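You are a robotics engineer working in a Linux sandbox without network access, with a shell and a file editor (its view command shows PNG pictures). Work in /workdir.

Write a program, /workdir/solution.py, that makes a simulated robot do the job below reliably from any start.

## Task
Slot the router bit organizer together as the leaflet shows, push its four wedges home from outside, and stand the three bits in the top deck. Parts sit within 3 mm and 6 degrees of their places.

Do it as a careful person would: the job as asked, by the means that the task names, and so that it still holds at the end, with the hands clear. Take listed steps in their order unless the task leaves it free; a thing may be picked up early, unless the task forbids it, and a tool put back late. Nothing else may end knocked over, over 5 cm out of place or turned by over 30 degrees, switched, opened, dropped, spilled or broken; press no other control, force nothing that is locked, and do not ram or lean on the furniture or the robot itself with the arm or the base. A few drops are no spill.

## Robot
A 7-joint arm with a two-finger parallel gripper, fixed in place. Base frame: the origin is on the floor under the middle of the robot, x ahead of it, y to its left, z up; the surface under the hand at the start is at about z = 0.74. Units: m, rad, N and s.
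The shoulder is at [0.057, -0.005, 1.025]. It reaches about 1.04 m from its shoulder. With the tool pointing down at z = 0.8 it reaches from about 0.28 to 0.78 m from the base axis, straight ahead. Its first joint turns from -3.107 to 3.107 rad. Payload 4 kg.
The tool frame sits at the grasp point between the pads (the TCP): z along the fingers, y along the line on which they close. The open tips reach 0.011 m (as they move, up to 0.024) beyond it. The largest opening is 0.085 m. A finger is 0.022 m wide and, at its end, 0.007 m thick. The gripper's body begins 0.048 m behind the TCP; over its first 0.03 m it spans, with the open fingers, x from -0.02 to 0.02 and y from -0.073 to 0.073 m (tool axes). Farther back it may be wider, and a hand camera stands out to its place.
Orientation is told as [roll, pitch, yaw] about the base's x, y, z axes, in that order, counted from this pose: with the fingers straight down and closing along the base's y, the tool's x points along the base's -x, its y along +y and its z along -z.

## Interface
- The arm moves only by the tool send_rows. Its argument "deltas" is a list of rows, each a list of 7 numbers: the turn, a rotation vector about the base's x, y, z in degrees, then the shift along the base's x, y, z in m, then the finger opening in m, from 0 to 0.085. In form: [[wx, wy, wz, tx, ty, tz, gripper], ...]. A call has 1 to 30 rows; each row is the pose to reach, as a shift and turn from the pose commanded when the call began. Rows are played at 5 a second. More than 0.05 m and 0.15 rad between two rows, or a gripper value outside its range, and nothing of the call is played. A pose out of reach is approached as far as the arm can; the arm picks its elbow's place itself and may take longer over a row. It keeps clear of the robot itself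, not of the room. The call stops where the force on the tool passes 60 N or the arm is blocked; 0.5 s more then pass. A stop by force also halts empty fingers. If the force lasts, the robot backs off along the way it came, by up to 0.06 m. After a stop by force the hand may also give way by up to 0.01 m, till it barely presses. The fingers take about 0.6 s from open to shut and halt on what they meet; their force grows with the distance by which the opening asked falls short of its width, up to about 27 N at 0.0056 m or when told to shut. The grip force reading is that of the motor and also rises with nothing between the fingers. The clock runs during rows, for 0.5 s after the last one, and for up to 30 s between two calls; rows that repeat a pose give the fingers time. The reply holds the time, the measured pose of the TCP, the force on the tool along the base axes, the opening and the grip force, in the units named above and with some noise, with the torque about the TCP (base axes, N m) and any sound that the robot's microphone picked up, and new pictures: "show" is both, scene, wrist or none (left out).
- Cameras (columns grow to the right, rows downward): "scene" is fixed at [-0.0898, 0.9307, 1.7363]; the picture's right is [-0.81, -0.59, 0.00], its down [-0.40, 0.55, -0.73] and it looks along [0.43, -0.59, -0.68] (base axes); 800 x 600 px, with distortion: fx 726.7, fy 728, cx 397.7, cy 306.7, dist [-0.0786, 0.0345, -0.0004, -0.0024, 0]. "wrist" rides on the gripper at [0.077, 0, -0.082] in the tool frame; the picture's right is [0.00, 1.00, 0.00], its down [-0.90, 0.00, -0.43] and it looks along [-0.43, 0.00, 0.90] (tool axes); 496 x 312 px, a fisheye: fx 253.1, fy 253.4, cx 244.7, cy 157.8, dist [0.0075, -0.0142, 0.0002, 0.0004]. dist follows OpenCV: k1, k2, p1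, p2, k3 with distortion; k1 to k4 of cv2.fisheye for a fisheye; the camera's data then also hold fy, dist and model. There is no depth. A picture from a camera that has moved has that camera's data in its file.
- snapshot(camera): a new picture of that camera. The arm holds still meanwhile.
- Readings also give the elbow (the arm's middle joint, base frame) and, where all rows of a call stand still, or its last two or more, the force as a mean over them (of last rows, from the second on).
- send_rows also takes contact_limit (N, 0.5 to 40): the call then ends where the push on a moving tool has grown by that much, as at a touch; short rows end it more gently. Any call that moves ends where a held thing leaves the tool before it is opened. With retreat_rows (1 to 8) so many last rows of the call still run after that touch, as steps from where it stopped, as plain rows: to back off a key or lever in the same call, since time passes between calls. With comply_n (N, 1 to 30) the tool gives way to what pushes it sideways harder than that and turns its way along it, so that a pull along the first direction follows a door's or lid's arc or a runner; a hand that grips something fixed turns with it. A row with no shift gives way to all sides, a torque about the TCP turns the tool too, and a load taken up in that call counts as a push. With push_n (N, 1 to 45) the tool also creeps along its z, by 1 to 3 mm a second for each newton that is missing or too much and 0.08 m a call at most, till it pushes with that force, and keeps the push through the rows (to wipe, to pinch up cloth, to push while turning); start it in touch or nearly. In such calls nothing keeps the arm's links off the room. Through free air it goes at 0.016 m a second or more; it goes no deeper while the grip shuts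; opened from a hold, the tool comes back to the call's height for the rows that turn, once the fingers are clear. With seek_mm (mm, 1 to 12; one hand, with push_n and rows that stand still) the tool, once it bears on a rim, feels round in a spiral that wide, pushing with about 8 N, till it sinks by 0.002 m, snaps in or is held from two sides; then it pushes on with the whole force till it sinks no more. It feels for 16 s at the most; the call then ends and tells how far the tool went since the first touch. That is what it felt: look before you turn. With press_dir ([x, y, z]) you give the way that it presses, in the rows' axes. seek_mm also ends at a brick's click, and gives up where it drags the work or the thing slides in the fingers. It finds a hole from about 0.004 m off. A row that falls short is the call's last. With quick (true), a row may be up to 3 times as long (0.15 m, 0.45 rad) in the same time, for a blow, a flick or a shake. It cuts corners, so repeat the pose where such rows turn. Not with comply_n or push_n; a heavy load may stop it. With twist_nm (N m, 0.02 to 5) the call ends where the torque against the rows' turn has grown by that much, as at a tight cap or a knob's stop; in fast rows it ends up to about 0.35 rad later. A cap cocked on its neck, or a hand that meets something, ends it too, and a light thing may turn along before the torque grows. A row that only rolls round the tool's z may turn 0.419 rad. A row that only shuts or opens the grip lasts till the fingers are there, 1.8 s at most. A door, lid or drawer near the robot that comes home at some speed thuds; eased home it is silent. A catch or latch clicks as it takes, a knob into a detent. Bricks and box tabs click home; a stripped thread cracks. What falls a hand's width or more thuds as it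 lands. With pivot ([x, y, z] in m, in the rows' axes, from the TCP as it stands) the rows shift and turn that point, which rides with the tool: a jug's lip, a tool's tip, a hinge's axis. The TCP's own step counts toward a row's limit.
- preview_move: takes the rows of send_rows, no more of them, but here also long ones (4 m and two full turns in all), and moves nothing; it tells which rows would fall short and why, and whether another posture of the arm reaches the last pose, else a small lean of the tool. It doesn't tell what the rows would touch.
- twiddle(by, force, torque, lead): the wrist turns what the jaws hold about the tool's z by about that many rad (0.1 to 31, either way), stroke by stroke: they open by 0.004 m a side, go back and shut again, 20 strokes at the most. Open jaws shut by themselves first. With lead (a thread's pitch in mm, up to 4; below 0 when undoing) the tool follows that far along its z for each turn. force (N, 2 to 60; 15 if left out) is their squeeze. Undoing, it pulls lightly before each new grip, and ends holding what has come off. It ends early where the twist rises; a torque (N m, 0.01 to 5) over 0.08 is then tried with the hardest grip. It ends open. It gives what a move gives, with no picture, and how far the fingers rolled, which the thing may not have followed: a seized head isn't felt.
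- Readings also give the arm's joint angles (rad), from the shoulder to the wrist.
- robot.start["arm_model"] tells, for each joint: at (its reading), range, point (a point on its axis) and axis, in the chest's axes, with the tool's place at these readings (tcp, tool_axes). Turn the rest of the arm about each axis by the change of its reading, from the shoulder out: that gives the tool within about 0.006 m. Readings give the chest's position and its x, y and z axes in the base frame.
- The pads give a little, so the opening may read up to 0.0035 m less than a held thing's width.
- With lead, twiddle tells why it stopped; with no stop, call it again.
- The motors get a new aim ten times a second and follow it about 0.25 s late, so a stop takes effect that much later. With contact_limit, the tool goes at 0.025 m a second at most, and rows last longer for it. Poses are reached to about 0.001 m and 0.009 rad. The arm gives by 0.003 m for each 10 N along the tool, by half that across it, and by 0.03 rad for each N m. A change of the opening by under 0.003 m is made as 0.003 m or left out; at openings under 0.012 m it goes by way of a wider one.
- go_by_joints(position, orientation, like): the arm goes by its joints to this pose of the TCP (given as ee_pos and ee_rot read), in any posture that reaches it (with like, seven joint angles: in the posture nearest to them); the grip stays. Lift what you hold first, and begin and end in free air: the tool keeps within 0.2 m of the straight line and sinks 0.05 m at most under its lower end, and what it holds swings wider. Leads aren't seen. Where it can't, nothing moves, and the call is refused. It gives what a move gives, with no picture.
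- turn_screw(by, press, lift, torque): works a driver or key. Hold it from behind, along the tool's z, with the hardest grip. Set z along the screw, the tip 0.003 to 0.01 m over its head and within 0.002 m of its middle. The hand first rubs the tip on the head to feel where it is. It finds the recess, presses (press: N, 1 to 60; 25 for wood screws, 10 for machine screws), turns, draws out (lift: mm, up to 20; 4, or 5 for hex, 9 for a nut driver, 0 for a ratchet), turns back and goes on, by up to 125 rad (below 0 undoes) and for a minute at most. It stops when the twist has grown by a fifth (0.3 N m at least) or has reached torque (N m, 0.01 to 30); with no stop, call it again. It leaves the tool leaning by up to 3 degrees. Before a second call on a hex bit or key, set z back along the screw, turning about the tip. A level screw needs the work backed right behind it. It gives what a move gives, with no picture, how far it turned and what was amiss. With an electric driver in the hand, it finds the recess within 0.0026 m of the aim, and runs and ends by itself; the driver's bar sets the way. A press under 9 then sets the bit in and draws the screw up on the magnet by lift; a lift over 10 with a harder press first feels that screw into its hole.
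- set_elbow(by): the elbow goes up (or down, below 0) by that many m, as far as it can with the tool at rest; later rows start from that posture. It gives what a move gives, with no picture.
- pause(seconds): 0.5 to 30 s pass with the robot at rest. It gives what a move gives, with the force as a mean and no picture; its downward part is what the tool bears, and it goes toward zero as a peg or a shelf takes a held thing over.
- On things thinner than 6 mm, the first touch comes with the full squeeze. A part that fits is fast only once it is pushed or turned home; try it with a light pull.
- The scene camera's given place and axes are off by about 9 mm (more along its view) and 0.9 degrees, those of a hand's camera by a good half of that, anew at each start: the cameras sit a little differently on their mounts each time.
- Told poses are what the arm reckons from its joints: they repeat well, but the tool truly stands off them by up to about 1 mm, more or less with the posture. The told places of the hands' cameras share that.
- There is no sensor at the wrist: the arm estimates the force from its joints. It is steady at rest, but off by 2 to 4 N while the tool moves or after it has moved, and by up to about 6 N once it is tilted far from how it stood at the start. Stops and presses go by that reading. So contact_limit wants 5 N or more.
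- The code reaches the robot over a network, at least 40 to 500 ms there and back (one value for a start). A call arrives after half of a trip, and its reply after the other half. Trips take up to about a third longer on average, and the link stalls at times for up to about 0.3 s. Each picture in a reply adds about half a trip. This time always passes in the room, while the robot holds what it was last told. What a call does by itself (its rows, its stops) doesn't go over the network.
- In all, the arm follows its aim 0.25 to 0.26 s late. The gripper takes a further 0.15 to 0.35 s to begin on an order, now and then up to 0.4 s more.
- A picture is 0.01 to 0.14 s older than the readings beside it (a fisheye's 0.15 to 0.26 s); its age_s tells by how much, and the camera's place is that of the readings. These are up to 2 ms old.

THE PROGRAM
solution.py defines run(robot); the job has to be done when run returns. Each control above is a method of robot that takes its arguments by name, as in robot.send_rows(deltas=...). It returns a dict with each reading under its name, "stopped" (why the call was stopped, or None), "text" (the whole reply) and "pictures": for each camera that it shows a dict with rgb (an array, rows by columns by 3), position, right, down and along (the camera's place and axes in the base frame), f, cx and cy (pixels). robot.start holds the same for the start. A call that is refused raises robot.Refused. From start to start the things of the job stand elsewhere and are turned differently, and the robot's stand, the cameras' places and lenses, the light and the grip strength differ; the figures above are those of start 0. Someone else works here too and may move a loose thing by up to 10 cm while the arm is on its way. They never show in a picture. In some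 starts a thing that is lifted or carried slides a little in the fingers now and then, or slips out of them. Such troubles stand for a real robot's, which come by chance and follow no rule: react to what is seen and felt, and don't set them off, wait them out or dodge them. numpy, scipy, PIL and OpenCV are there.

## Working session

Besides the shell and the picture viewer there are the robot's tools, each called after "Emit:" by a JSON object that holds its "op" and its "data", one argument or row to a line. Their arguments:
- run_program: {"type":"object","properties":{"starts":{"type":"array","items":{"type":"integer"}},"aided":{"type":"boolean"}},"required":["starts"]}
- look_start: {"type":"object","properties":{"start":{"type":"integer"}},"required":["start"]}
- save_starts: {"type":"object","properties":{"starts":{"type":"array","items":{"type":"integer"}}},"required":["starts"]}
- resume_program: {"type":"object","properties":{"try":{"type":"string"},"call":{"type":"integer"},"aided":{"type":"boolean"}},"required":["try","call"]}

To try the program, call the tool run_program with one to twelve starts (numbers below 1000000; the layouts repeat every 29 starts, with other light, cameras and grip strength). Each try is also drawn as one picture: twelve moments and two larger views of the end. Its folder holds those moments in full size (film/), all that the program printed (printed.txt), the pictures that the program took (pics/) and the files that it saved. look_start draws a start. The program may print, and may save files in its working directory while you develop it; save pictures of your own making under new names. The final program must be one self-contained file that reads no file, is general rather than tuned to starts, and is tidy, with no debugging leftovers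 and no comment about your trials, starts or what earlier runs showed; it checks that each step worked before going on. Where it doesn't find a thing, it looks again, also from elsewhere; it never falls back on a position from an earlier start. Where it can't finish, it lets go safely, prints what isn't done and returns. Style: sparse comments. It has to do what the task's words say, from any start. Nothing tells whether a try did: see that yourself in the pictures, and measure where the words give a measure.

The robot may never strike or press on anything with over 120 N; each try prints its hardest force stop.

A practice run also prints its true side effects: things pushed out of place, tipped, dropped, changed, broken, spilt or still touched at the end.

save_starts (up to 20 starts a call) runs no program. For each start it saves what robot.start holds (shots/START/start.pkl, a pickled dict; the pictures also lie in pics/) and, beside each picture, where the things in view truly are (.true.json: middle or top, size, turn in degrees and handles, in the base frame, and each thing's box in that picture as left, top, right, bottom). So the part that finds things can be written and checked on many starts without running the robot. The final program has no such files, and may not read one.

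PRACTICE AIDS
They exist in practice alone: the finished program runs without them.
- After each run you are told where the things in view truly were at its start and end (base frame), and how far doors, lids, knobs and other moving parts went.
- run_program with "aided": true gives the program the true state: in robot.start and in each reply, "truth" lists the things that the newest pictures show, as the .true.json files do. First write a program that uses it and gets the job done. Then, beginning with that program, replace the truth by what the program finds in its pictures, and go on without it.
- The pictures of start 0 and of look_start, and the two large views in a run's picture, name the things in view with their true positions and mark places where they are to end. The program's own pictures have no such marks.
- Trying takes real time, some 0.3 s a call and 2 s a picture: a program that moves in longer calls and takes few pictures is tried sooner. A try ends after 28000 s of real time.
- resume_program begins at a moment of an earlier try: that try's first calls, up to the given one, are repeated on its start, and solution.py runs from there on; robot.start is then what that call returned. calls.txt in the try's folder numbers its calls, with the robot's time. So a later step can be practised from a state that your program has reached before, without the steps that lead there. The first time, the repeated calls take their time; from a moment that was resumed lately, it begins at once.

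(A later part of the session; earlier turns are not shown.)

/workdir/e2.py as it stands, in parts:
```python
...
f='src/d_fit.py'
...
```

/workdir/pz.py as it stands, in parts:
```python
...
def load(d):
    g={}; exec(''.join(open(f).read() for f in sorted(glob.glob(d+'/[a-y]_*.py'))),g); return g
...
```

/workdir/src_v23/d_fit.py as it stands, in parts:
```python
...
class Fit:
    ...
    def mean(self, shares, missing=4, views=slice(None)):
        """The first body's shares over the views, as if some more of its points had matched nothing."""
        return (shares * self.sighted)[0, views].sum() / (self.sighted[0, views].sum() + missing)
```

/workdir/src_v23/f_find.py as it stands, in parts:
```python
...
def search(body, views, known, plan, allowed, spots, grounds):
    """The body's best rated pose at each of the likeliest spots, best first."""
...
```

View /workdir/v/a.jpg

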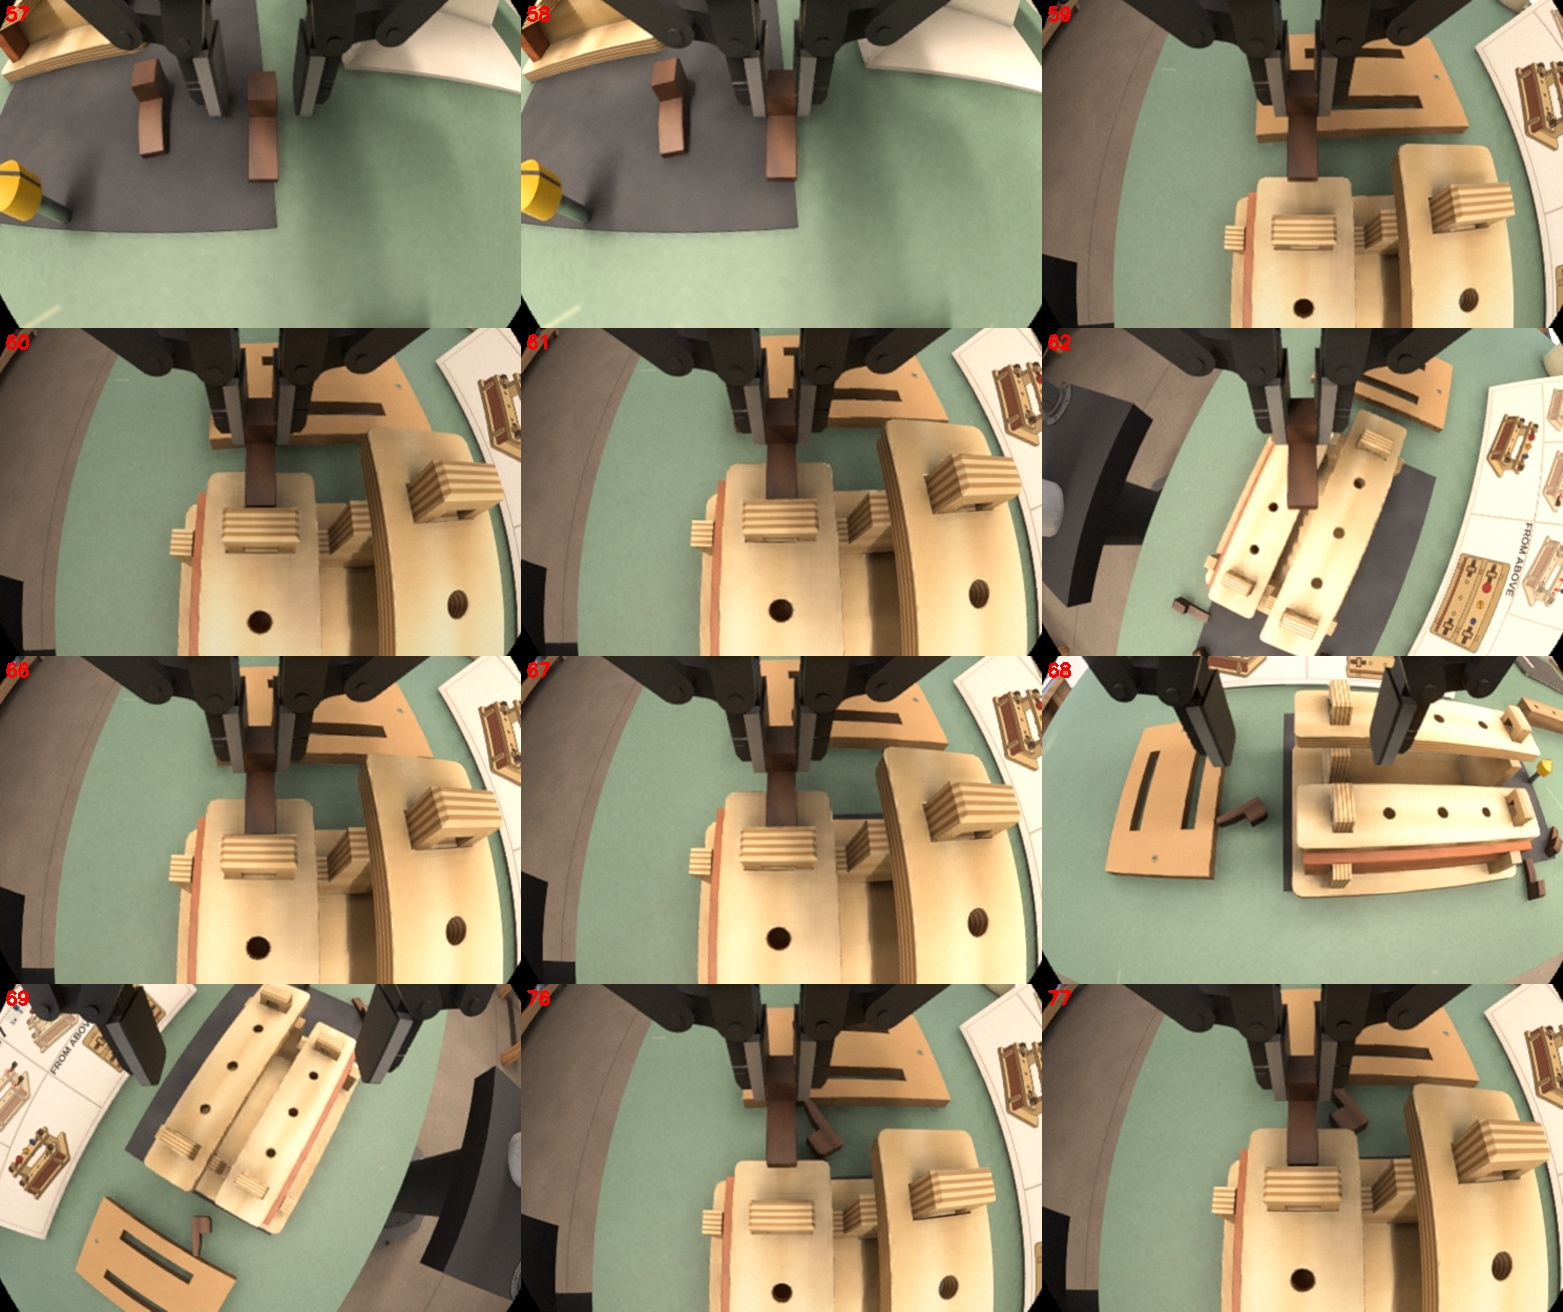

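```bash
cd /workdir && python build.py hook.py && cat src/e_parts.py && cat src/d_fit.py
```

```text
# ---------------------------------------------------------------- the kit (mm)

TABLE = 0.74
CHEEK_X, RAIL_Y = 75.0, -52.75
POSTS = [(-28.4, 36.0), (31.0, 70.0)]


def peg(middle, width, foot, end):
    """Outline of a chamfered tenon or post, from its foot round its end and back."""
    side = np.sign(end - foot)
    half = [(width / 2, foot), (width / 2, end - 2 * side), (width / 2 - 2, end)]
    return [(middle + side * y, z) for y, z in half] + [(middle - side * y, z) for y, z in half[::-1]]


def notch(middle, edge, depth):
    side = np.sign(edge - depth)
    return [(middle + side * y, z) for y, z in [(6.5, edge), (6.5, depth), (-6.5, depth), (-6.5, edge)]]


SHANK = Turned([(0, 0), (4, 0), (4, 28), (0, 28)])
SHAPES = {
    'floor': [Prism(rectangle(0, 0, 218, 148, 8),
                    [rectangle(x, y, 13, 25) for x in (-CHEEK_X, CHEEK_X) for y in (-32, 32)], (0, 1, 2), -12, 0)],
    'cheek': [Prism([(-69.5, 0), *peg(-32, 24, 0, -11), *peg(32, 24, 0, -11), (61.5, 0), (61.5, 70),
                     *peg(31, 26, 70, 100), (1.6, 70), (1.6, 36), *peg(-28.4, 26, 36, 66), *notch(RAIL_Y, 36, 18),
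                     (-69.5, 36)], [rectangle(y, z + 16.2, 13, 9.8) for y, z in POSTS], (1, 2, 0), -6, 6)],
    'rail': [Prism([(-100, 0), *notch(-CHEEK_X, 0, 17.5), *notch(CHEEK_X, 0, 17.5), (100, 0), (100, 35), (-100, 35)],
                   [], (0, 2, 1), -6, 6)],
    'deck': [Prism(rectangle(0, 0, 208, 46, 5), [rectangle(x, 0, 13, 27) for x in (-CHEEK_X, CHEEK_X)]
                   + [circle(x, 0, 4.5) for x in (-42, 0, 42)], (0, 1, 2), 0, 12)],
    'wedge': [Prism([(-21.6, 0), (21.6, 0), (21.6, 20), (4.3, 20), (4.3, 8.8), (-8, 8.7), (-21.6, 5.8)],
                    [], (0, 2, 1), -5.8, 5.8, spacing=2)],
    'red bit': [SHANK, Turned([(0, 27.8), (12.5, 27.8), (12.5, 44), (0, 44)])],
    'yellow bit': [SHANK, Turned([(0, 27.5), (9.4, 27.5), (9.4, 40.4), (1, 50), (0, 50)])],
    'blue bit': [SHANK, Turned([(0, 27.5), (7.9, 27.5), (7.9, 44), (7.3, 46.8), (5.6, 49.4), (3, 51), (0, 51.6)])],
    'rack': [Prism(rectangle(0, 0, 110, 181), [rectangle(x, 0, 14, 90) for x in (-30, 30)],
                   (0, 1, 2), 0, 14, spacing=4)],
    'block': [Prism(rectangle(0, 0, 166, 32), [], (0, 1, 2), 0, 30, spacing=4)],
    'leaflet': [Prism([(-96, 2), (54, 2), (54, 264)], [], (1, 2, 0), -210, 210, spacing=8)],
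}


def part(kind, T=None, least=SURE):
    return Body(kind, SHAPES[kind], T, least)


BITS = ['red bit', 'yellow bit', 'blue bit']
HALF_TURNS = [np.eye(4), turn(EZ, np.pi)]
SYMMETRIES = {'rail': HALF_TURNS, 'deck': HALF_TURNS + [T @ shift(z=12 * MM) @ turn(EX, np.pi) for T in HALF_TURNS],
              **{bit: [turn(EZ, a * DEG) for a in range(0, 360, 15)] for bit in BITS}}


class Slot:
    """A part's place on the floor plate, the way it goes in and the parts it bears on.

    `rims` tells how far short of its place the part can be caught, and how it must then be swayed (x, y, yaw).
    """

    def __init__(self, name, kind, position, rims, parents=(), yaw=0.0, way=-EZ, seat=0.0, left=0.0):
        self.name, self.kind, self.parents = name, kind, parents
        self.place = flat(*np.array(position) * MM, yaw)
        self.rims = [(depth * MM, np.array(axes)) for depth, *axes in rims]
        self.way, self.travel, self.seat = np.array(way, float), self.rims[0][0], seat * MM
        self.left, self.body = left * MM, None


def leaflet_steps():
    """The slots in the leaflet's order; those of one step may go in any order."""
    cheeks = [Slot(f'{side} cheek', 'cheek', (x, 0, 0), [(11, EX)])
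              for side, x in (('left', -CHEEK_X), ('right', CHEEK_X))]
    rail = Slot('rail', 'rail', (0, RAIL_Y, 0.5), [(35.5, EX), (18, EY, 11 * EZ)], cheeks)
    levels = list(zip(('lower', 'top'), POSTS))
    decks = [Slot(f'{level} deck', 'deck', (0, y, z), [(30, EX)], cheeks) for level, (y, z) in levels]
    wedges = [[Slot(f'{level} wedge of the {cheek.name}', 'wedge', (side * (CHEEK_X + 2), y, z + 12), [(26, EY)],
                    [cheek], yaw=(side < 0) * np.pi, way=-side * EX, left=15) for cheek, side in zip(cheeks, (-1, 1))]
              for level, (y, z) in levels]
    bits = [Slot(kind, kind, (x, POSTS[1][0], POSTS[1][1] + 12 - 28), [(28, EX, EY), (6, EX)], decks[1:], seat=28)
            for kind, x in zip(BITS, (-42, 0, 42))]
    return [cheeks, [rail], decks[:1], decks[1:], *wedges, bits]


# ---------------------------------------------------------------- fitting shapes to edges

# The ratings from which a find is believed, and from which it is worth a try when there's no better one.
SURE, FAINT = 0.42, 0.28


class Body:
    def __init__(self, kind, solids, T=None, least=SURE):
        self.kind, self.solids, self.least = kind, solids, least
        self.pose = np.eye(4) if T is None else T
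        corners = np.vstack([s.corners for s in solids])
        self.low, self.high = corners.min(0), corners.max(0)
        self.views, self.missed, self.doubts, self.steady = [], [], 0, False

    @property
    def middle(self):
        return apply(self.pose, (self.low + self.high) / 2)

    @property
    def radius(self):
        return np.linalg.norm(self.high - self.low) / 2

    @property
    def cloud(self):
        return apply(self.pose, np.vstack([s.cloud for s in self.solids]))

    @property
    def settled(self):
        return self.cloud[:, 2].min() < TABLE + 5 * MM and np.abs(self.pose[2, :3]).max() > 0.995

    def at(self, T):
        return Body(self.kind, self.solids, T)

    def hides(self, points, eye):
        sight = unit(points - eye)
        near = np.linalg.norm(np.cross(sight, self.middle - eye), axis=1) < self.radius
        hit = np.zeros(len(points), bool)
        if near.any():
            back = inverse(self.pose)
            local, eye = apply(back, points[near]), apply(back, eye)
            hit[near] = np.any([s.hides(local, eye) for s in self.solids], 0)
        return hit


def moved(A, B, body):
    """How far the body's farthest corner lies between two of its poses."""
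    corners = np.array([body.low, body.high])[CORNERS, [0, 1, 2]]
    if body.kind in BITS:
        corners = corners * EZ
    return np.linalg.norm(apply(A, corners) - apply(B, corners), axis=1).max()


def group(bodies):
    """One rigid body in the frame of the first."""
    back = inverse(bodies[0].pose)
    return Body(bodies[0].kind, [Placed(s, back @ b.pose) for b in bodies for s in b.solids], bodies[0].pose)


def unhidden(view, points, others):
    seen = view.within(view.project(points))
    eye = view.pose[:3, 3]
    for other in [*others, *view.covers]:
        if seen.any():
            seen[seen] = ~other.hides(points[seen], eye)
    return seen


def outline(body, view, others=()):
    """The body's visible edge points (own frame), their pixels and the edges' normals in the picture."""
    eye = apply(inverse(body.pose), view.pose[:3, 3])
    points, tangents = (np.concatenate(c) for c in zip(*[s.edges(eye) for s in body.solids]))
    seen = unhidden(view, apply(body.pose, points), [body] + [o for o in others if o is not body])
    points, tangents = points[seen], tangents[seen]
    uv = view.project(apply(body.pose, points))
    along = view.project(apply(body.pose, points + tangents * MM)) - uv
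    length = np.linalg.norm(along, axis=1)
    keep = length > 0.3 * np.median(length) if len(length) else length > 0
    return points[keep], uv[keep], unit(along[keep])[:, ::-1] * [1, -1]


def room_between(uv, normals):
    """For each edge point, how far off the next parallel edge runs (px)."""
    _, near = cKDTree(uv).query(uv, min(14, len(uv)))
    offset = uv[near] - uv[:, None]
    across = np.abs((offset * normals[:, None]).sum(-1))
    parallel = np.abs((normals[near] * normals[:, None]).sum(-1)) > 0.9
    beside = (np.linalg.norm(offset, axis=-1) ** 2 - across ** 2 < 16) & (across > 0.4)
    return np.where(parallel & beside, across, 20).min(1)


def edge_profiles(view, uv, normals, reach):
    """Strength of the picture's edges along each normal, and their step in brightness."""
    offsets = np.arange(-reach - 1, reach + 1.01, 0.5)
    line = uv[:, None] + offsets[None, :, None] * normals[:, None]
    side = normals[:, None, ::-1] * [1, -1]
    colour = sum(view.sample(line + side * s) for s in (-1, 0, 1)) / 3
    slope = colour[:, 2:] - colour[:, :-2]
    light = slope.mean(-1)
    strength = np.sqrt(light ** 2 + 3 * ((slope - light[..., None]) ** 2).sum(-1))
    return offsets[1:-1], strength, light


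def find_edges(view, uv, normals, reach):
    offsets, strength, light = edge_profiles(view, uv, normals, np.ceil(reach.max() * 2) / 2)
    mid = strength[:, 1:-1]
    off = np.abs(offsets[1:-1]) / reach[:, None]
    peak = (mid >= strength[:, :-2]) & (mid > strength[:, 2:]) & (mid > 2.0) & (off < 1)
    score = np.where(peak, np.sqrt(mid) * np.exp(-off ** 2), 0)
    k, rows = score.argmax(1) + 1, np.arange(len(uv))
    a, b, c = strength[rows, k - 1], strength[rows, k], strength[rows, k + 1]
    offset = offsets[k] + 0.25 * (a - c) / np.minimum(a - 2 * b + c, -1e-6)
    found = score.max(1) > 0
    return np.where(found, offset, 0), np.where(found, b, 0), light[rows, k]


class Fit:
    """Moves bodies, and on request the cameras' mount, until their edges lie on those in the views.

    `spreads` holds each body's prior standard deviations (own frame: shifts, then turns) about its anchor.
    """
    SHAKE = np.r_[[0.25 * MM] * 3, [0.03 * DEG] * 3, 0.4]

    def __init__(self, bodies, spreads, views, others=(), mount_spreads=None, reaches=(5, 3, 2, 1.5), anchors=None):
        self.bodies, self.views, self.others = bodies, views, [*bodies, *others]
        self.first = anchors or [b.pose for b in bodies]
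        self.mount = views[0].mount
        self.calibrating = mount_spreads is not None
        self.first_mount = np.zeros(6) if self.calibrating else self.mount.copy()
        self.shaken = np.zeros((len(views), 7))
        self.prior = np.diag(np.r_[np.ravel(spreads), mount_spreads if self.calibrating else np.full(6, 1e-7),
                                   np.tile(self.SHAKE, len(views))] ** -2.0)
        for reach in reaches:
            self._measure(reach)
            for k in range(3):
                self._step(max(0.5, reach / (2.0 + k)))
        self._judge()

    def _camera(self, j):
        return self.views[j].pose @ twist(self.shaken[j])

    def _measure(self, reach):
        self.marks = []
        for (i, body), (j, view) in itertools.product(enumerate(self.bodies), enumerate(self.views)):
            points, uv, normals = outline(body, view, self.others)
            if len(points) < 6:
                continue
            uv, J, index = self._slopes(i, j, points, normals)
            doubt = np.sqrt(J ** 2 @ (1 / np.diag(self.prior)[index[:-1]]))
            offset, strength, light = find_edges(view, uv, normals, np.minimum(reach, 1 + 2.2 * doubt))
            room = room_between(uv, normals)
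            noise = np.sqrt(0.3 ** 2 + (2.5 / (strength + 1e-3)) ** 2 + np.where(room < 4.5, room / 2.5, 0) ** 2)
            # Neighbouring points of one edge share their errors.
            noise = noise * max(1.0, (len(points) / 25) ** 0.35)
            self.marks.append((i, j, points, uv + offset[:, None] * normals, normals, noise, strength,
                               np.tanh(light / 30)))

    def _slopes(self, i, j, points, normals):
        """The points' pixels, how these move along the normals with the unknowns, and which unknowns those are."""
        seat = inverse(self._camera(j)) @ self.bodies[i].pose
        q = apply(seat, points)
        uv = self.views[j].pixels(q)
        slope = np.stack([((self.views[j].pixels(q + e * 1e-5) - uv) * normals).sum(1) / 1e-5 for e in np.eye(3)], 1)
        own = slope @ seat[:3, :3]
        camera = -np.c_[slope, np.cross(q, slope)]
        n = 6 * len(self.bodies)
        index = np.r_[6 * i:6 * i + 6, n:n + 6, n + 6 + 7 * j:n + 13 + 7 * j]
        return uv, np.c_[own, np.cross(points, own), camera, camera], index

    def _misses(self, mark):
        i, j, points, target, normals, _, _, glare = mark
        uv, J, index = self._slopes(i, j, points, normals)
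        return ((uv - target) * normals).sum(1) - glare * self.shaken[j, 6], np.c_[J, -glare], index

    def _step(self, tolerance):
        n = 6 * len(self.bodies)
        state = np.r_[np.ravel([untwist(inverse(T) @ b.pose) for T, b in zip(self.first, self.bodies)]),
                      self.mount - self.first_mount, self.shaken.ravel()]
        H, g = self.prior.copy(), self.prior @ state
        for mark in self.marks:
            miss, J, index = self._misses(mark)
            weight = (1 + (miss / tolerance) ** 2) ** -2 / mark[5] ** 2
            H[np.ix_(index, index)] += J.T @ (J * weight[:, None])
            g[index] += J.T @ (miss * weight)
        scale = np.diag(H) ** -0.5
        change = -scale * np.linalg.solve(H * np.outer(scale, scale), scale * g)
        for i, body in enumerate(self.bodies):
            body.pose = body.pose @ twist(change[6 * i:6 * i + 6])
        if self.calibrating:
            self.mount += change[n:n + 6]
        self.shaken += change[n + 6:].reshape(-1, 7)

    def _judge(self):
        """Per body and view: the edge points in sight, those on a clear edge, and their share.

        `weakest` is that share in the worst direction; `clarity` is its mean over directions, graded by the misses.
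        """
        self.sighted, self.matched, self.weakest, self.clarity = np.zeros((4, len(self.bodies), len(self.views)))
        for mark in self.marks:
            index, normals, strength, miss = mark[:2], mark[4], mark[6], self._misses(mark)[0]
            good = (np.abs(miss) < 1.0) & (strength > 3.5)
            grades = np.exp(-(miss / 0.8) ** 2) * np.minimum(strength / 5, 1)
            shares = [np.linalg.solve(normals.T @ normals + np.eye(2), normals.T * weights @ normals)
                      for weights in (good, grades)]
            self.sighted[index], self.matched[index] = len(good), good.sum()
            self.weakest[index], self.clarity[index] = np.linalg.eigvals(shares[0]).real.min(), shares[1].trace() / 2

    def mean(self, shares, missing=4, views=slice(None)):
        """The first body's shares over the views, as if some more of its points had matched nothing."""
        return (shares * self.sighted)[0, views].sum() / (self.sighted[0, views].sum() + missing)
```

Emit:
{"op": "run_program", "data": {
  "starts": [176],
  "aided": true
}}

```text
start 176: the program ran to its end; ended at 727 s after 354 calls; force stops 0; side effects: none; picture: runs/045_start176/film.png
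truly, at the start (base frame, m): organizer floor middle [0.46, 0.159, 0.748], turned -94.0 degrees; stepped cheek middle [0.491, 0.345, 0.798], turned -90.0 degrees; stepped cheek middle [0.491, 0.405, 0.798], turned -90.0 degrees; notched rail middle [0.418, 0.517, 0.758], turned 52.0 degrees; drilled deck middle [0.321, -0.304, 0.746], turned -82.0 degrees; locking wedge middle [0.592, -0.02, 0.752], turned 87.0 degrees; locking wedge middle [0.416, -0.056, 0.752], turned 132.0 degrees; drilled deck middle [0.437, -0.247, 0.746], turned -84.0 degrees; locking wedge middle [0.542, -0.005, 0.752], turned 97.0 degrees; locking wedge middle [0.377, 0.004, 0.751], turned 178.0 degrees; red router bit middle [0.554, -0.317, 0.762], turned 12.0 degrees; yellow router bit middle [0.5, -0.054, 0.767], turned -1.0 degrees; blue router bit middle [0.376, -0.108, 0.766], turned -27.0 degrees; leaflet middle [0.744, 0.226, 0.873], turned -93.0 degrees
truly, at the end (base frame, m): organizer floor middle [0.459, 0.16, 0.748], turned -94.0 degrees; stepped cheek middle [0.461, 0.235, 0.798], turned -94.0 degrees; stepped cheek middle [0.45, 0.085, 0.798], turned -94.0 degrees; notched rail middle [0.407, 0.163, 0.772], turned 86.0 degrees; drilled deck middle [0.49, 0.158, 0.83], turned -94.0 degrees; locking wedge middle [0.437, 0.24, 0.812], turned 86.0 degrees; locking wedge middle [0.495, 0.235, 0.846], turned 86.0 degrees; drilled deck middle [0.431, 0.162, 0.796], turned -94.0 degrees; locking wedge middle [0.426, 0.084, 0.812], turned -94.0 degrees; locking wedge middle [0.485, 0.081, 0.846], turned -94.0 degrees; red router bit middle [0.493, 0.199, 0.83], turned 67.0 degrees; yellow router bit middle [0.491, 0.158, 0.833], turned 25.0 degrees; blue router bit middle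 [0.488, 0.116, 0.834], turned 14.0 degrees; leaflet middle [0.744, 0.226, 0.873], turned -93.0 degrees
The organizer is built and the bits stand in it.
```

```bash
cd /workdir && grep -nE " p(5[4-9]|6[0-4]) " runs/045_start176/log.txt | cut -c1-190; grep survey runs/045_start176/log.txt; python - <<E
import glob,json
for run in ('044_start176','045_start176'):
    F=sorted(glob.glob(f'runs/{run}/pics/*wrist.json'),key=lambda f:int(f.split('/')[-1].split('_')[0]))
    print(run)
    for i in range(54,68):
        p=json.load(open(F[i])); print(i,p['position'],p['along'])
E
```

```text
144:286 c138 p54    trk s [0.78 0.78 2.  ] F 0
145:286 c138 p54   track True [ 0.09 -0.64 -0.52 -0.34 -0.06 -0.04] [0.1  0.   0.03 0.   0.01 0.12] [ 0.13  0.12  0.03  0.04 -0.03  0.1 ]
146:286 c138 p54    conf s [0.64 0.76 0.8  0.  ] F 0
147:286 c138 p54   confirm True [-0.33 -0.13  0.57 -0.08 -0.11 -0.07] z 823.6
148:286 c138 p54 FILL 9 ['top deck']
149:286 c138 p54    adopt top deck astray 0.51 short 0.57 F 0
150:286 c138 p54 FILL 10 ['lower wedge of the left cheek', 'lower wedge of the right cheek']
151:286 c138 p54  take wedge [591. -20. 752.] cost 0.1 lean 1 open 30/24 seat [17.5  0.  27. ] -> lower wedge of the left cheek
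152:299 c141 p54   jump [ 0.01  0.41  0.02  1.42 -0.01  1.3  -1.61]
153:301 c143 p55    conf s [0.68 0.74 0.9  0.  ] F 0
154:301 c143 p55   confirm True [-0.13 -0.2  -0.13 -0.04 -0.06 -0.12] z 741.9
155:303 c145 p56    conf s [0.67 0.6  0.9  0.  ] F 0
156:303 c145 p56   confirm True [ 0.25 -0.02 -0.53 -0.04  0.14 -0.14] z 741.4
157:310 c149 p57    conf s [0.58 0.63 0.9  0.  ] F 0
158:310 c149 p57   confirm True [ 0.35  0.01 -0.43  0.02 -0.29 -0.01] z 740.9
159:312 c151 p58    gripped d [-0.04  0.49  0.27 -0.05 -0.15  0.11] s 0.53 F 0
160:314 c152 p58  took True opening 11.6
161:319 c154 p59    trk s [0.54 0.64 2.  ] F 0
162:319 c154 p59   track True [-0.72  0.64  0.07  0.29 -0.    0.13] [0.01 0.13 0.03 0.01 0.09 0.15]
163:319 c154 p59    miss astray 19.98 short 37.69 F 0
164:322 c156 p60    trk s [0.7 0.7 2. ] F 0
165:322 c156 p60   track True [ 0.03  0.01  0.21  0.09 -0.05 -0.06] [ 0.12  0.09  0.04 -0.02 -0.05  0.01]
166:322 c156 p60    miss astray 0.62 short 29.98 F 0
167:325 c157 p60    push short 11.59 off [-11.59   0.03   0.23] rot [0.17 0.34 0.38] F [-0.7  0.2 -1. ]
168:325 c158 p61    trk s [0.64 0.64 2.  ] F 0
169:325 c158 p61   track True [ 0.38 -0.23 -0.04 -0.07  0.14  0.01] [ 0.14  0.08 -0.   -0.01 -0.01  0.17]
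170:325 c158 p61    miss astray 0.48 short 12.34 F 0
171:328 c160 p61 FILL 11 ['lower wedge of the left cheek', 'lower wedge of the right cheek']
172:346 c164 p61   jump [ 0.59  0.37  0.02  1.49 -0.01  1.29  2.49]
173:348 c166 p62    trk s [0.81 0.81 2.  ] F 0
174:348 c166 p62   track True [ 0.11  0.18 -0.01 -0.07 -0.25  0.15] [ 0.11  0.02  0.06 -0.02 -0.03  0.02]
175:363 c172 p62    pinch opening 29.6 F [ 0.2 -0.8  0.3]
176:367 c174 p62    adopt lower wedge of the left cheek astray 0.48 short -0.4 F [-0.2 -1.7 -0.6]
177:367 c174 p62 FILL 12 ['lower wedge of the right cheek']
178:367 c174 p62  take wedge [541.  -6. 751.] cost 0.2 lean 2 open 30/24 seat [17.5  0.  27.2] -> lower wedge of the right cheek
179:383 c178 p62   jump [ 0.05  0.3   0.01  1.59  0.03  1.25 -1.51]
180:386 c180 p63    conf s [0.58 0.72 0.86 0.  ] F 0
181:386 c180 p63   confirm True [ 0.81 -0.59 -0.21 -0.04 -0.1  -0.25] z 740.4
182:388 c182 p64    conf s [0.67 0.76 0.84 0.  ] F 0
183:388 c182 p64   confirm True [ 0.05  0.17 -0.52  0.35 -0.7   0.62] z 740.1
52 c24 p9 survey [-0.98 -2.05  7.66  0.49  0.09  0.33] ['floor', 'cheek', 'cheek', 'deck', 'deck', 'rail', 'red bit', 'yellow bit', 'blue bit', 'wedge', 'wedge', 'wedge', 'wedge', 'rack', 'block', 'leaflet']
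044_start176
54 [0.5513, 0.2329, 1.0353] [-0.0309, -0.4388, -0.8981]
55 [0.5306, -0.0761, 0.9581] [0.0376, 0.425, -0.9044]
56 [0.5866, -0.0787, 0.8983] [0.0316, 0.4302, -0.9022]
57 [0.5874, -0.079, 0.8493] [0.0256, 0.4262, -0.9043]
58 [0.5873, -0.0788, 0.8486] [0.0258, 0.4264, -0.9042]
59 [0.4359, 0.217, 0.9312] [0.0198, 0.4224, -0.9062]
60 [0.435, 0.2086, 0.9118] [0.0256, 0.4253, -0.9046]
61 [0.4339, 0.192, 0.9121] [0.0245, 0.4282, -0.9034]
62 [0.4679, 0.1398, 1.0461] [-0.0711, 0.1658, -0.9836]
63 [0.5957, 0.2128, 1.0086] [-0.5425, -0.2146, -0.8122]
64 [0.4529, 0.1796, 1.0461] [0.0659, -0.1705, -0.9831]
65 [0.4359, 0.2155, 0.9326] [0.0121, 0.4267, -0.9043]
66 [0.4346, 0.1979, 0.9115] [0.0149, 0.4305, -0.9025]
67 [0.4341, 0.1812, 0.9118] [0.0146, 0.4338, -0.9009]
045_start176
54 [0.5501, 0.2308, 1.0356] [-0.0305, -0.431, -0.9019]
55 [0.5316, -0.0768, 0.959] [0.0298, 0.4309, -0.9019]
56 [0.5851, -0.0797, 0.8995] [0.0388, 0.4274, -0.9032]
57 [0.5867, -0.0788, 0.8491] [0.0386, 0.4273, -0.9033]
58 [0.5868, -0.0788, 0.8493] [0.0389, 0.4273, -0.9033]
59 [0.4362, 0.2172, 0.9299] [0.0224, 0.4249, -0.9049]
60 [0.4358, 0.2105, 0.9112] [0.0224, 0.4184, -0.908]
61 [0.4343, 0.1922, 0.9109] [0.0223, 0.4187, -0.9078]
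62 [0.3605, 0.257, 0.9659] [0.4272, -0.0327, -0.9035]
63 [0.4904, -0.0637, 0.961] [-0.0395, 0.3978, -0.9167]
64 [0.5456, -0.0596, 0.9006] [-0.0338, 0.4014, -0.9153]
65 [0.5475, -0.0624, 0.8489] [-0.0453, 0.4143, -0.909]
66 [0.5477, -0.0624, 0.8491] [-0.045, 0.4143, -0.909]
67 [0.4269, 0.1053, 0.9313] [-0.0318, -0.4171, -0.9083]
```

```bash
cd /workdir && ls -d runs/*/dev.pkl | sed -E 's/runs\/([0-9]+)_.*/\1/' | uniq -c | tr '\n' ';'; python - <<E
import pickle
D=pickle.load(open('runs/045_start176/dev.pkl','rb'))
for t in D['looks'][59]['truth']: print(t)
E
```

```text
      1 008;      1 009;      4 010;      4 011;      8 012;     12 013;      8 014;     10 015;     10 016;     12 017;      8 018;     10 020;     12 021;     10 024;      1 025;      1 026;     10 027;      1 028;      1 029;      1 030;      1 033;     12 034;      1 036;      1 037;      1 038;     12 039;      1 040;      1 041;     12 042;      8 043;      1 045;{'name': 'organizer floor', 'centre': [0.459, 0.16, 0.748], 'size': [0.218, 0.148, 0.012], 'yaw': -94.0, 'tilt': 0, 'foot_top_z': [0.742, 0.754]}
{'name': 'stepped cheek', 'centre': [0.461, 0.234, 0.799], 'size': [0.012, 0.131, 0.111], 'yaw': -94.0, 'tilt': 0, 'foot_top_z': [0.743, 0.854]}
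{'name': 'stepped cheek', 'centre': [0.45, 0.085, 0.799], 'size': [0.012, 0.131, 0.111], 'yaw': -94.0, 'tilt': 0, 'foot_top_z': [0.743, 0.854]}
{'name': 'notched rail', 'centre': [0.407, 0.163, 0.772], 'size': [0.2, 0.012, 0.035], 'yaw': 86.0, 'tilt': 0, 'foot_top_z': [0.754, 0.79]}
{'name': 'drilled deck', 'centre': [0.49, 0.157, 0.83], 'size': [0.208, 0.046, 0.012], 'yaw': -94.0, 'tilt': 0, 'foot_top_z': [0.824, 0.836]}
{'name': 'locking wedge', 'centre': [0.439, 0.268, 0.813], 'size': [0.044, 0.012, 0.02], 'yaw': 86.0, 'tilt': 0, 'foot_top_z': [0.803, 0.823]}
{'name': 'locking wedge', 'centre': [0.416, -0.056, 0.752], 'size': [0.044, 0.012, 0.02], 'yaw': 132.0, 'tilt': 0, 'foot_top_z': [0.742, 0.762]}
{'name': 'drilled deck', 'centre': [0.431, 0.161, 0.796], 'size': [0.208, 0.046, 0.012], 'yaw': -94.0, 'tilt': 0, 'foot_top_z': [0.79, 0.802]}
{'name': 'locking wedge', 'centre': [0.542, -0.005, 0.752], 'size': [0.044, 0.012, 0.02], 'yaw': 97.0, 'tilt': 0, 'foot_top_z': [0.742, 0.762]}
{'name': 'locking wedge', 'centre': [0.377, 0.004, 0.751], 'size': [0.044, 0.012, 0.02], 'yaw': 178.0, 'tilt': 3, 'foot_top_z': [0.74, 0.762]}
{'name': 'red router bit', 'centre': [0.554, -0.317, 0.762], 'size': [0.025, 0.025, 0.044], 'yaw': 12.0, 'tilt': 0, 'foot_top_z': [0.74, 0.784]}
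{'name': 'yellow router bit', 'centre': [0.5, -0.054, 0.767], 'size': [0.019, 0.019, 0.05], 'yaw': -1.0, 'tilt': 0, 'foot_top_z': [0.742, 0.792]}
{'name': 'blue router bit', 'centre': [0.376, -0.108, 0.766], 'size': [0.016, 0.016, 0.052], 'yaw': -27.0, 'tilt': 0, 'foot_top_z': [0.74, 0.792]}
{'name': 'leaflet', 'centre': [0.744, 0.226, 0.873], 'size': [0.42, 0.193, 0.265], 'yaw': -93.0, 'tilt': 0, 'foot_top_z': [0.74, 1.005]}
```

```bash
cd /workdir && cat > wh.py <<'E'
import pickle,glob,re,numpy as np
rows=[]
for f in sorted(glob.glob('runs/0[1-4]*/dev.pkl')):
    run=f.split('/')[1]
    if int(run[:3])<15: continue
    try: D=pickle.load(open(f,'rb'))
    except Exception as e: continue
    L=open(f.replace('dev.pkl','log.txt')).read().split('\n'); looks=D['looks']
    last=None
    for l in L:
        m=re.search(r' p(\d+) .*miss astray (\S+) short (\S+)',l)
        if m: last=int(m[1])-1
        m=re.search(r' p(\d+) .*push short (\S+) off \[(.*?)\]',l)
        if m and last is not None and looks[last]['held'] and looks[last]['held'][0]=='wedge' and looks[last].get('truth'):
            k=looks[last]; T=k['hand']@np.array(k['held'][1]); c=T[:3,3]+T[:3,2]*0.01
            ws=[t for t in k['truth'] if t['name']=='locking wedge']
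            if not ws: continue
            w=min(ws,key=lambda t:np.linalg.norm(np.array(t['centre'])-c)); d=np.array(w['centre'])-c
            if np.linalg.norm(d)>0.015: continue
            nom=0.812 if w['centre'][2]<0.829 else 0.846
            rows.append((int(run[:3]),int(run.split('start')[1]),last+1,(w['centre'][2]-nom)*1e3,(c[2]-nom)*1e3,w.get('tilt',0),(w['foot_top_z'][0]-nom+.01)*1e3,float(m[2]),d@T[:3,1]*1e3))
            last=None
R=np.array(rows); print(len(R))
for r in sorted(set(R[:,0])):
    s=R[R[:,0]==r]; print(int(r),len(s),'true dz %.2f+-%.2f  believed %.2f+-%.2f tilt %.2f side %.2f+-%.2f'%(s[:,3].mean(),s[:,3].std(),s[:,4].mean(),s[:,4].std(),s[:,5].mean(),s[:,8].mean(),s[:,8].std()), np.unique(s[:,3].round(),return_counts=True))
np.set_printoptions(suppress=True,precision=1,linewidth=150)
print(R[(R[:,7]>14)|(np.abs(R[:,3]-0.7)>1.9)|(R[:,5]>2)])
E
python wh.py
```

```text
343
15 35 true dz 1.14+-1.05  believed 0.70+-0.60 tilt 0.86 side -0.16+-0.31 (array([0., 1., 2., 4.]), array([11, 12, 10,  2]))
16 30 true dz 1.53+-1.09  believed 0.35+-0.45 tilt 1.33 side 0.00+-0.49 (array([0., 1., 2., 3., 4.]), array([ 4, 14,  6,  4,  2]))
17 43 true dz 1.07+-1.07  believed 0.42+-0.43 tilt 1.09 side -0.09+-0.48 (array([0., 1., 2., 3., 4.]), array([17, 11, 11,  3,  1]))
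18 29 true dz 1.28+-1.20  believed 0.63+-0.43 tilt 1.31 side -0.20+-0.54 (array([0., 1., 2., 3., 4.]), array([10,  8,  5,  5,  1]))
20 36 true dz 1.22+-0.97  believed 0.45+-0.55 tilt 1.22 side -0.09+-0.52 (array([0., 1., 2., 3., 4.]), array([10, 11, 13,  1,  1]))
21 48 true dz 1.27+-0.99  believed 0.28+-0.55 tilt 1.10 side -0.16+-0.56 (array([0., 1., 2., 3., 4.]), array([12, 17, 14,  4,  1]))
24 36 true dz 1.25+-0.98  believed 0.39+-0.53 tilt 0.97 side -0.11+-0.51 (array([0., 1., 2., 3.]), array([11,  8, 14,  3]))
26 4 true dz 1.25+-0.83  believed 0.20+-0.33 tilt 0.75 side 0.10+-0.47 (array([0., 1., 2.]), array([1, 1, 2]))
27 32 true dz 1.22+-0.89  believed 0.61+-0.49 tilt 1.31 side -0.07+-0.51 (array([0., 1., 2., 3.]), array([ 8, 11, 11,  2]))
28 4 true dz 0.50+-0.50  believed 0.81+-0.30 tilt 1.25 side -0.17+-0.58 (array([0., 1.]), array([2, 2]))
30 4 true dz 1.25+-1.30  believed 0.27+-0.39 tilt 0.50 side 0.02+-0.91 (array([0., 2., 3.]), array([2, 1, 1]))
33 4 true dz 1.25+-0.83  believed 0.58+-0.28 tilt 1.50 side -0.14+-0.36 (array([0., 1., 2.]), array([1, 1, 2]))
36 4 true dz 0.75+-0.43  believed -0.00+-0.30 tilt 1.50 side 0.13+-0.43 (array([0., 1.]), array([1, 3]))
43 30 true dz 1.13+-0.92  believed 0.32+-0.37 tilt 1.07 side -0.06+-0.67 (array([0., 1., 2., 3.]), array([ 8, 13,  6,  3]))
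45 4 true dz 2.50+-0.87  believed 0.68+-0.30 tilt 0.25 side -0.18+-0.35 (array([1., 3.]), array([1, 3]))
[[ 15.   12.   96.    0.    0.6   3.   -1.   12.3   0.3]
 [ 15.   17.   78.    1.    3.    3.   -0.   13.6   0. ]
 [ 15.   21.   76.    4.    1.2   0.    3.   12.1   0.5]
 [ 15.   23.   86.    4.    1.1   0.    4.   12.3   0.1]
 [ 15.   25.   67.    1.    0.8   3.   -0.   11.8  -0.5]
 [ 16.   13.   77.    1.    0.5   3.   -0.   11.8   0.5]
 [ 16.   13.   85.    3.    0.8   1.    3.   12.    0.4]
 [ 16.   13.   93.    3.    0.9   3.    1.   12.6   0.1]
 [ 16.   15.   87.    4.    0.6   0.    4.   12.9   0.9]
 [ 16.   17.   68.    3.    0.7   1.    3.   12.1  -0.6]
 [ 16.   19.   60.    1.   -0.1   3.   -0.   12.5  -0.7]
 [ 16.   19.   72.    1.    0.7   4.   -0.   12.3  -0.9]
 [ 16.   19.   88.    1.   -0.1   3.   -0.   12.2  -0.5]
 [ 16.   27.   76.    3.    0.6   1.    3.   11.9   0.2]
 [ 16.   28.   73.    4.    1.1   1.    3.   11.6   0.6]
 [ 16.   28.   81.    0.   -1.    3.   -1.   12.4  -0.2]
 [ 17.   31.   84.    3.    0.1   3.    2.   12.2  -0.7]
 [ 17.   37.   68.    0.    0.7   3.   -1.   12.6  -1. ]
 [ 17.   39.   87.    4.    0.7   1.    3.   12.6  -0.8]
 [ 17.   44.   60.    3.    0.1   1.    3.   12.1   0.7]
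 [ 17.   49.   76.    3.    0.1   2.    3.   12.    0. ]
 [ 17.   53.   76.    0.   -0.4   3.   -1.   13.1  -1. ]
 [ 17.   55.   76.    1.    0.8   3.   -0.   13.1  -0.2]
 [ 18.   58.  150.    0.    0.9   3.   -1.   12.4   1.1]
 [ 18.   59.  144.    3.    0.7   1.    2.   12.7  -0.2]
 [ 18.   59.  152.    1.    0.6   3.   -1.   12.3  -0.4]
 [ 18.   59.  160.    3.    0.7   2.    2.   11.6  -0.2]
 [ 18.   60.  107.    3.    0.2   2.    2.   11.5  -0.4]
 [ 18.   61.   96.    0.    0.9   3.   -1.   13.5  -0.3]
 [ 18.   61.  104.    3.    0.9   0.    3.   11.9   0. ]
 [ 18.   62.  144.    2.    1.    3.    1.   12.4   0.7]
 [ 18.   65.   77.    3.    0.4   0.    3.   12.2   0.5]
 [ 18.   65.   98.    4.    1.3   2.    3.   12.2   0.3]
 [ 20.   66.   96.    1.    0.2   4.   -0.   11.2   0.5]
 [ 20.   66.  112.    1.    0.8   3.   -1.   12.    0. ]
 [ 20.   69.  175.    2.   -0.2   5.   -0.   12.7  -0.1]
 [ 20.   71.  161.    1.    0.5   3.   -0.   12.1   0.1]
 [ 20.   71.  177.    0.   -0.2   4.   -2.   12.2   0.8]
 [ 20.   72.  127.    4.    1.1   0.    3.   12.2  -0.5]
 [ 20.   75.   74.    3.    1.1   1.    2.   12.2  -0.7]
 [ 21.   78.   81.    1.    0.7   3.   -1.   12.2   0.5]
 [ 21.   79.   83.    3.    1.1   2.    3.   11.9  -0.1]
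 [ 21.   83.   60.    3.    0.5   0.    3.   12.2  -1.4]
 [ 21.   83.   68.    1.    0.8   3.   -0.   11.5  -0.2]
 [ 21.   86.   60.    4.    0.6   1.    3.   12.    0.5]
 [ 21.   86.   81.    0.   -0.5   3.   -1.   12.2   0.6]
 [ 21.   87.   76.    3.    1.4   1.    2.   12.5  -0.8]
 [ 21.   87.   84.    3.    1.2   1.    2.   12.1   0.4]
 [ 24.   89.   90.    3.    0.4   3.    2.   12.5   0.7]
 [ 24.   93.  158.    1.   -0.5   3.   -0.   12.5  -0.4]
 [ 24.   94.   70.    3.    1.4   1.    2.   11.8   0.4]
 [ 24.   94.  118.    0.    1.4   3.   -2.   13.2  -1. ]
 [ 24.   95.  173.    0.   -0.9   4.   -2.   12.8  -0.3]
 [ 24.   97.   89.    3.    0.3   2.    3.   12.   -0.1]
 [ 27.  100.  162.    1.   -0.    4.   -0.   12.1   0.4]
 [ 27.  100.  180.    0.    0.6   4.   -1.   12.1  -0.6]
 [ 27.  101.  105.    2.    0.4   3.    1.   11.7   0.7]
 [ 27.  102.   80.    3.    1.7   0.    3.   11.9   0.6]
 [ 27.  102.  104.    1.    1.2   3.   -0.   12.1  -0.2]
 [ 27.  102.  144.    0.    1.5   3.   -2.   15.9  -0.6]
 [ 27.  104.   87.    3.    1.4   0.    3.   12.2  -1.3]
 [ 28.   99.   57.    0.    1.1   3.   -1.   13.4   0. ]
 [ 30.  103.   89.    3.    0.3   1.    2.   12.3  -1. ]
 [ 36.  140.   75.    1.   -0.3   3.   -0.   12.    0.1]
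 [ 43.  166.  109.    0.    0.1   3.   -1.   12.6  -0.1]
 [ 43.  166.  125.    0.   -0.4   3.   -1.   12.3   0. ]
 [ 43.  170.   60.    3.    0.3   1.    2.   12.3   0.1]
 [ 43.  172.   67.    3.    0.9   1.    3.   12.4   0.6]
 [ 43.  172.  106.    3.    0.2   1.    2.   12.2  -0.8]
 [ 45.  176.   68.    3.    1.    0.    3.   12.4  -0.1]
 [ 45.  176.   76.    3.    0.8   0.    3.   11.9   0.1]
 [ 45.  176.   84.    3.    0.7   1.    2.   12.5   0. ]]
```

```bash
cd /workdir && cat > wh2.py <<'E'
import pickle,glob,re,numpy as np
rows=[]
for f in sorted(glob.glob('runs/0[1-4]*/dev.pkl')):
    run=f.split('/')[1]
    if int(run[:3])<15: continue
    D=pickle.load(open(f,'rb'))
    L=open(f.replace('dev.pkl','log.txt')).read().split('\n'); looks=D['looks']
    last=g=None
    def near(k,c):
        ws=[t for t in k['truth'] if t['name']=='locking wedge']
        w=min(ws,key=lambda t:np.linalg.norm(np.array(t['centre'])-c)) if ws else None
        return w if w and np.linalg.norm(np.array(w['centre'])-c)<.015 else None
    for l in L:
        m=re.search(r' p(\d+) .*gripped',l)
        if m: g=int(m[1])-1
        m=re.search(r' p(\d+) .*miss astray (\S+) short (\S+)',l)
        if m: last=int(m[1])-1
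        m=re.search(r' p(\d+) .*push short (\S+) off \[(.*?)\]',l)
        if m and last is not None and looks[last]['held'] and looks[last]['held'][0]=='wedge' and looks[last].get('truth'):
            k=looks[last]; S=np.array(k['held'][1]); T=k['hand']@S; c=T[:3,3]+T[:3,2]*0.01
            w=near(k,c); G=looks[g]['hand']@S; cg=G[:3,3]+G[:3,2]*.01; w0=near(looks[g-1],cg); w1=near(looks[g],cg)
            last=None
            if not (w and w0 and w1) or w0['centre'][2]>.7535: continue
            nom=0.812 if w['centre'][2]<0.829 else 0.846
            hist=[]
            for i in (g-3,g-2,g-1,g):
                b=[np.array(T) for kk,T in looks[i]['loose'] if kk=='wedge']; b=[T[:3,3]+T[:3,2]*.01 for T in b]
                hist.append((min(b,key=lambda p:np.linalg.norm(p-cg))[2]-w0['centre'][2])*1e3)
            rows.append((int(run.split('start')[1]),(w['centre'][2]-c[2])*1e3,(w['centre'][2]-nom)*1e3,w.get('tilt',0),(cg[2]-w0['centre'][2])*1e3,w0['centre'][2]*1e3,(w1['centre'][2]-w0['centre'][2])*1e3,(np.array(k['floor'])[2,3]-.7537)*1e3,np.degrees(np.arcsin(G[2,0])),(c[2]-nom)*1e3,*hist))
R=np.array(rows); np.save('wh.npy',R); print(len(R))
np.set_printoptions(suppress=True,precision=2,linewidth=150)
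n='start err true tilt pickerr z0 dgrip floorz pitch believed h0 h1 h2 h3'.split()
for i,a in enumerate(n): print(a,R[:,i].mean().round(2),R[:,i].std().round(2),'corr with err',np.corrcoef(R[:,i],R[:,1])[0,1].round(2),'true',np.corrcoef(R[:,i],R[:,2])[0,1].round(2))
s=R[R[:,3]<=1]
for cols in ([4],[4,7],[4,7,8],[10,11,12,13,7]):
    A=np.c_[s[:,cols],np.ones(len(s))]; x=np.linalg.lstsq(A,s[:,1],rcond=None)[0]; print([n[c] for c in cols],x,(s[:,1]-A@x).std().round(2),s[:,1].std().round(2))
print(np.unique(R[:,5].round(),return_counts=True))
for z in (750,751,752): print(z,R[R[:,5].round()==z][:,[1,4]].mean(0),R[R[:,5].round()==z][:,[1,4]].std(0))
E
python wh2.py; grep -n "def resting" -A16 src/*.py; grep -n "def level_spin" -A22 src/*.py
```

```text
343
start 75.82 43.13 corr with err 0.04 true -0.01
err 0.78 1.05 corr with err 1.0 true 0.88
true 1.23 1.03 corr with err 0.88 true 1.0
tilt 1.12 0.97 corr with err 0.01 true -0.05
pickerr -0.63 1.11 corr with err -0.71 true -0.58
z0 750.64 0.87 corr with err 0.34 true 0.35
dgrip 0.1 0.3 corr with err 0.24 true 0.24
floorz -0.0 0.21 corr with err -0.1 true 0.13
pitch 0.24 1.5 corr with err -0.25 true -0.24
believed 0.45 0.51 corr with err -0.28 true 0.21
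h0 -0.01 0.85 corr with err -0.42 true -0.36
h1 -0.17 0.83 corr with err -0.47 true -0.41
h2 -0.38 0.74 corr with err -0.62 true -0.57
h3 -0.65 0.89 corr with err -0.79 true -0.77
['pickerr'] [-0.93  0.27] 0.6 1.05
['pickerr', 'floorz'] [-0.93  0.11  0.27] 0.6 1.05
['pickerr', 'floorz', 'pitch'] [-0.93  0.1  -0.09  0.29] 0.59 1.05
['h0', 'h1', 'h2', 'h3', 'floorz'] [-0.68  0.72 -0.01 -1.04 -0.05  0.18] 0.58 1.05
(array([750., 751., 752.]), array([216,  36,  91]))
750 [ 0.52 -0.43] [0.99 1.2 ]
751 [ 0.91 -0.59] [1.1  0.98]
752 [ 1.35 -1.1 ] [0.91 0.72]
src/f_find.py:171:def resting(body, lift=1.5 * MM, tilt=2 * DEG):
src/f_find.py-172-    """Prior spreads of a body that lies on something level."""
src/f_find.py-173-    up = body.pose[2, :3] ** 2
src/f_find.py-174-    return np.sqrt(np.r_[up * lift ** 2 + (1 - up) * (8 * MM) ** 2, up * (8 * DEG) ** 2 + (1 - up) * tilt ** 2])
src/f_find.py-175-
src/f_find.py-176-
src/f_find.py-177-def rate(body, views, images, known, spreads=None):
src/f_find.py-178-    """Fit the body where it is guessed and tell how well edges and colours bear it out.
src/f_find.py-179-
src/f_find.py-180-    Upright is likelier, and sunk into the bench is unlikely.
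src/f_find.py-181-    """
src/f_find.py-182-    fit = Fit([body], [resting(body) if spreads is None else spreads], views, known, reaches=(6, 4, 2.5, 1.5))
src/f_find.py-183-    share = fit.matched.sum() / (fit.sighted.sum() + 4 + 0.05 * fit.sighted.max())
src/f_find.py-184-    sunk = body.radius < 0.05 and body.cloud[:, 2].min() < TABLE - 5.5 * MM
src/f_find.py-185-    return share * overlap(body, views, images) * (0.6 if sunk else 1 if body.pose[2, 2] > 0.9 else 0.9)
src/f_find.py-186-
src/f_find.py-187-
src/f_find.py:237:def level_spin(body):
src/f_find.py-238-    """Turn a bit about its own axis so that its x is level."""
src/f_find.py-239-    if body.kind in BITS:
src/f_find.py-240-        up = body.pose[2, :3]
src/f_find.py-241-        angle = np.arctan2(-up[0], up[1]) if abs(up[2]) < 0.9 else -heading(body.pose) * np.sign(up[2])
src/f_find.py-242-        body.pose = body.pose @ turn(EZ, angle)
src/f_find.py-243-
src/f_find.py-244-
src/f_find.py-245-def lookalikes(body):
src/f_find.py-246-    """The poses that a body may have been taken for from afar."""
src/f_find.py-247-    turns = [turn(EX, k * QUARTER) @ T for T in HALF_TURNS for k in range(4)][1:]
src/f_find.py-248-    jogs = [shift(x * MM, y * MM) for x, y in ((-3, 0), (3, 0), (0, -5), (0, 5))]
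src/f_find.py-249-    pitches = [turn(EY, angle * DEG) for angle in (-29, -18, 18, 29) if body.pose[2, 2] < 0.5]
src/f_find.py-250-    turns = {'wedge': turns + pitches, 'rail': turns[:3], 'cheek': jogs, 'deck': []}.get(body.kind, [UPSIDE_DOWN])
src/f_find.py-251-    if body.kind in BITS and abs(body.pose[2, 2]) < 0.7:
src/f_find.py-252-        turns += [turn(body.pose[2, :3], angle * DEG) for angle in (-14, -9, -4.5, 4.5, 9, 14)]
src/f_find.py-253-    pivot = pose((painted(body).low + painted(body).high) / 2)
src/f_find.py-254-    others = [body.at(body.pose @ pivot @ T @ inverse(pivot)) for T in turns]
src/f_find.py-255-    return [shift(z=body.cloud[:, 2].min() - other.cloud[:, 2].min()) @ other.pose for other in others]
```

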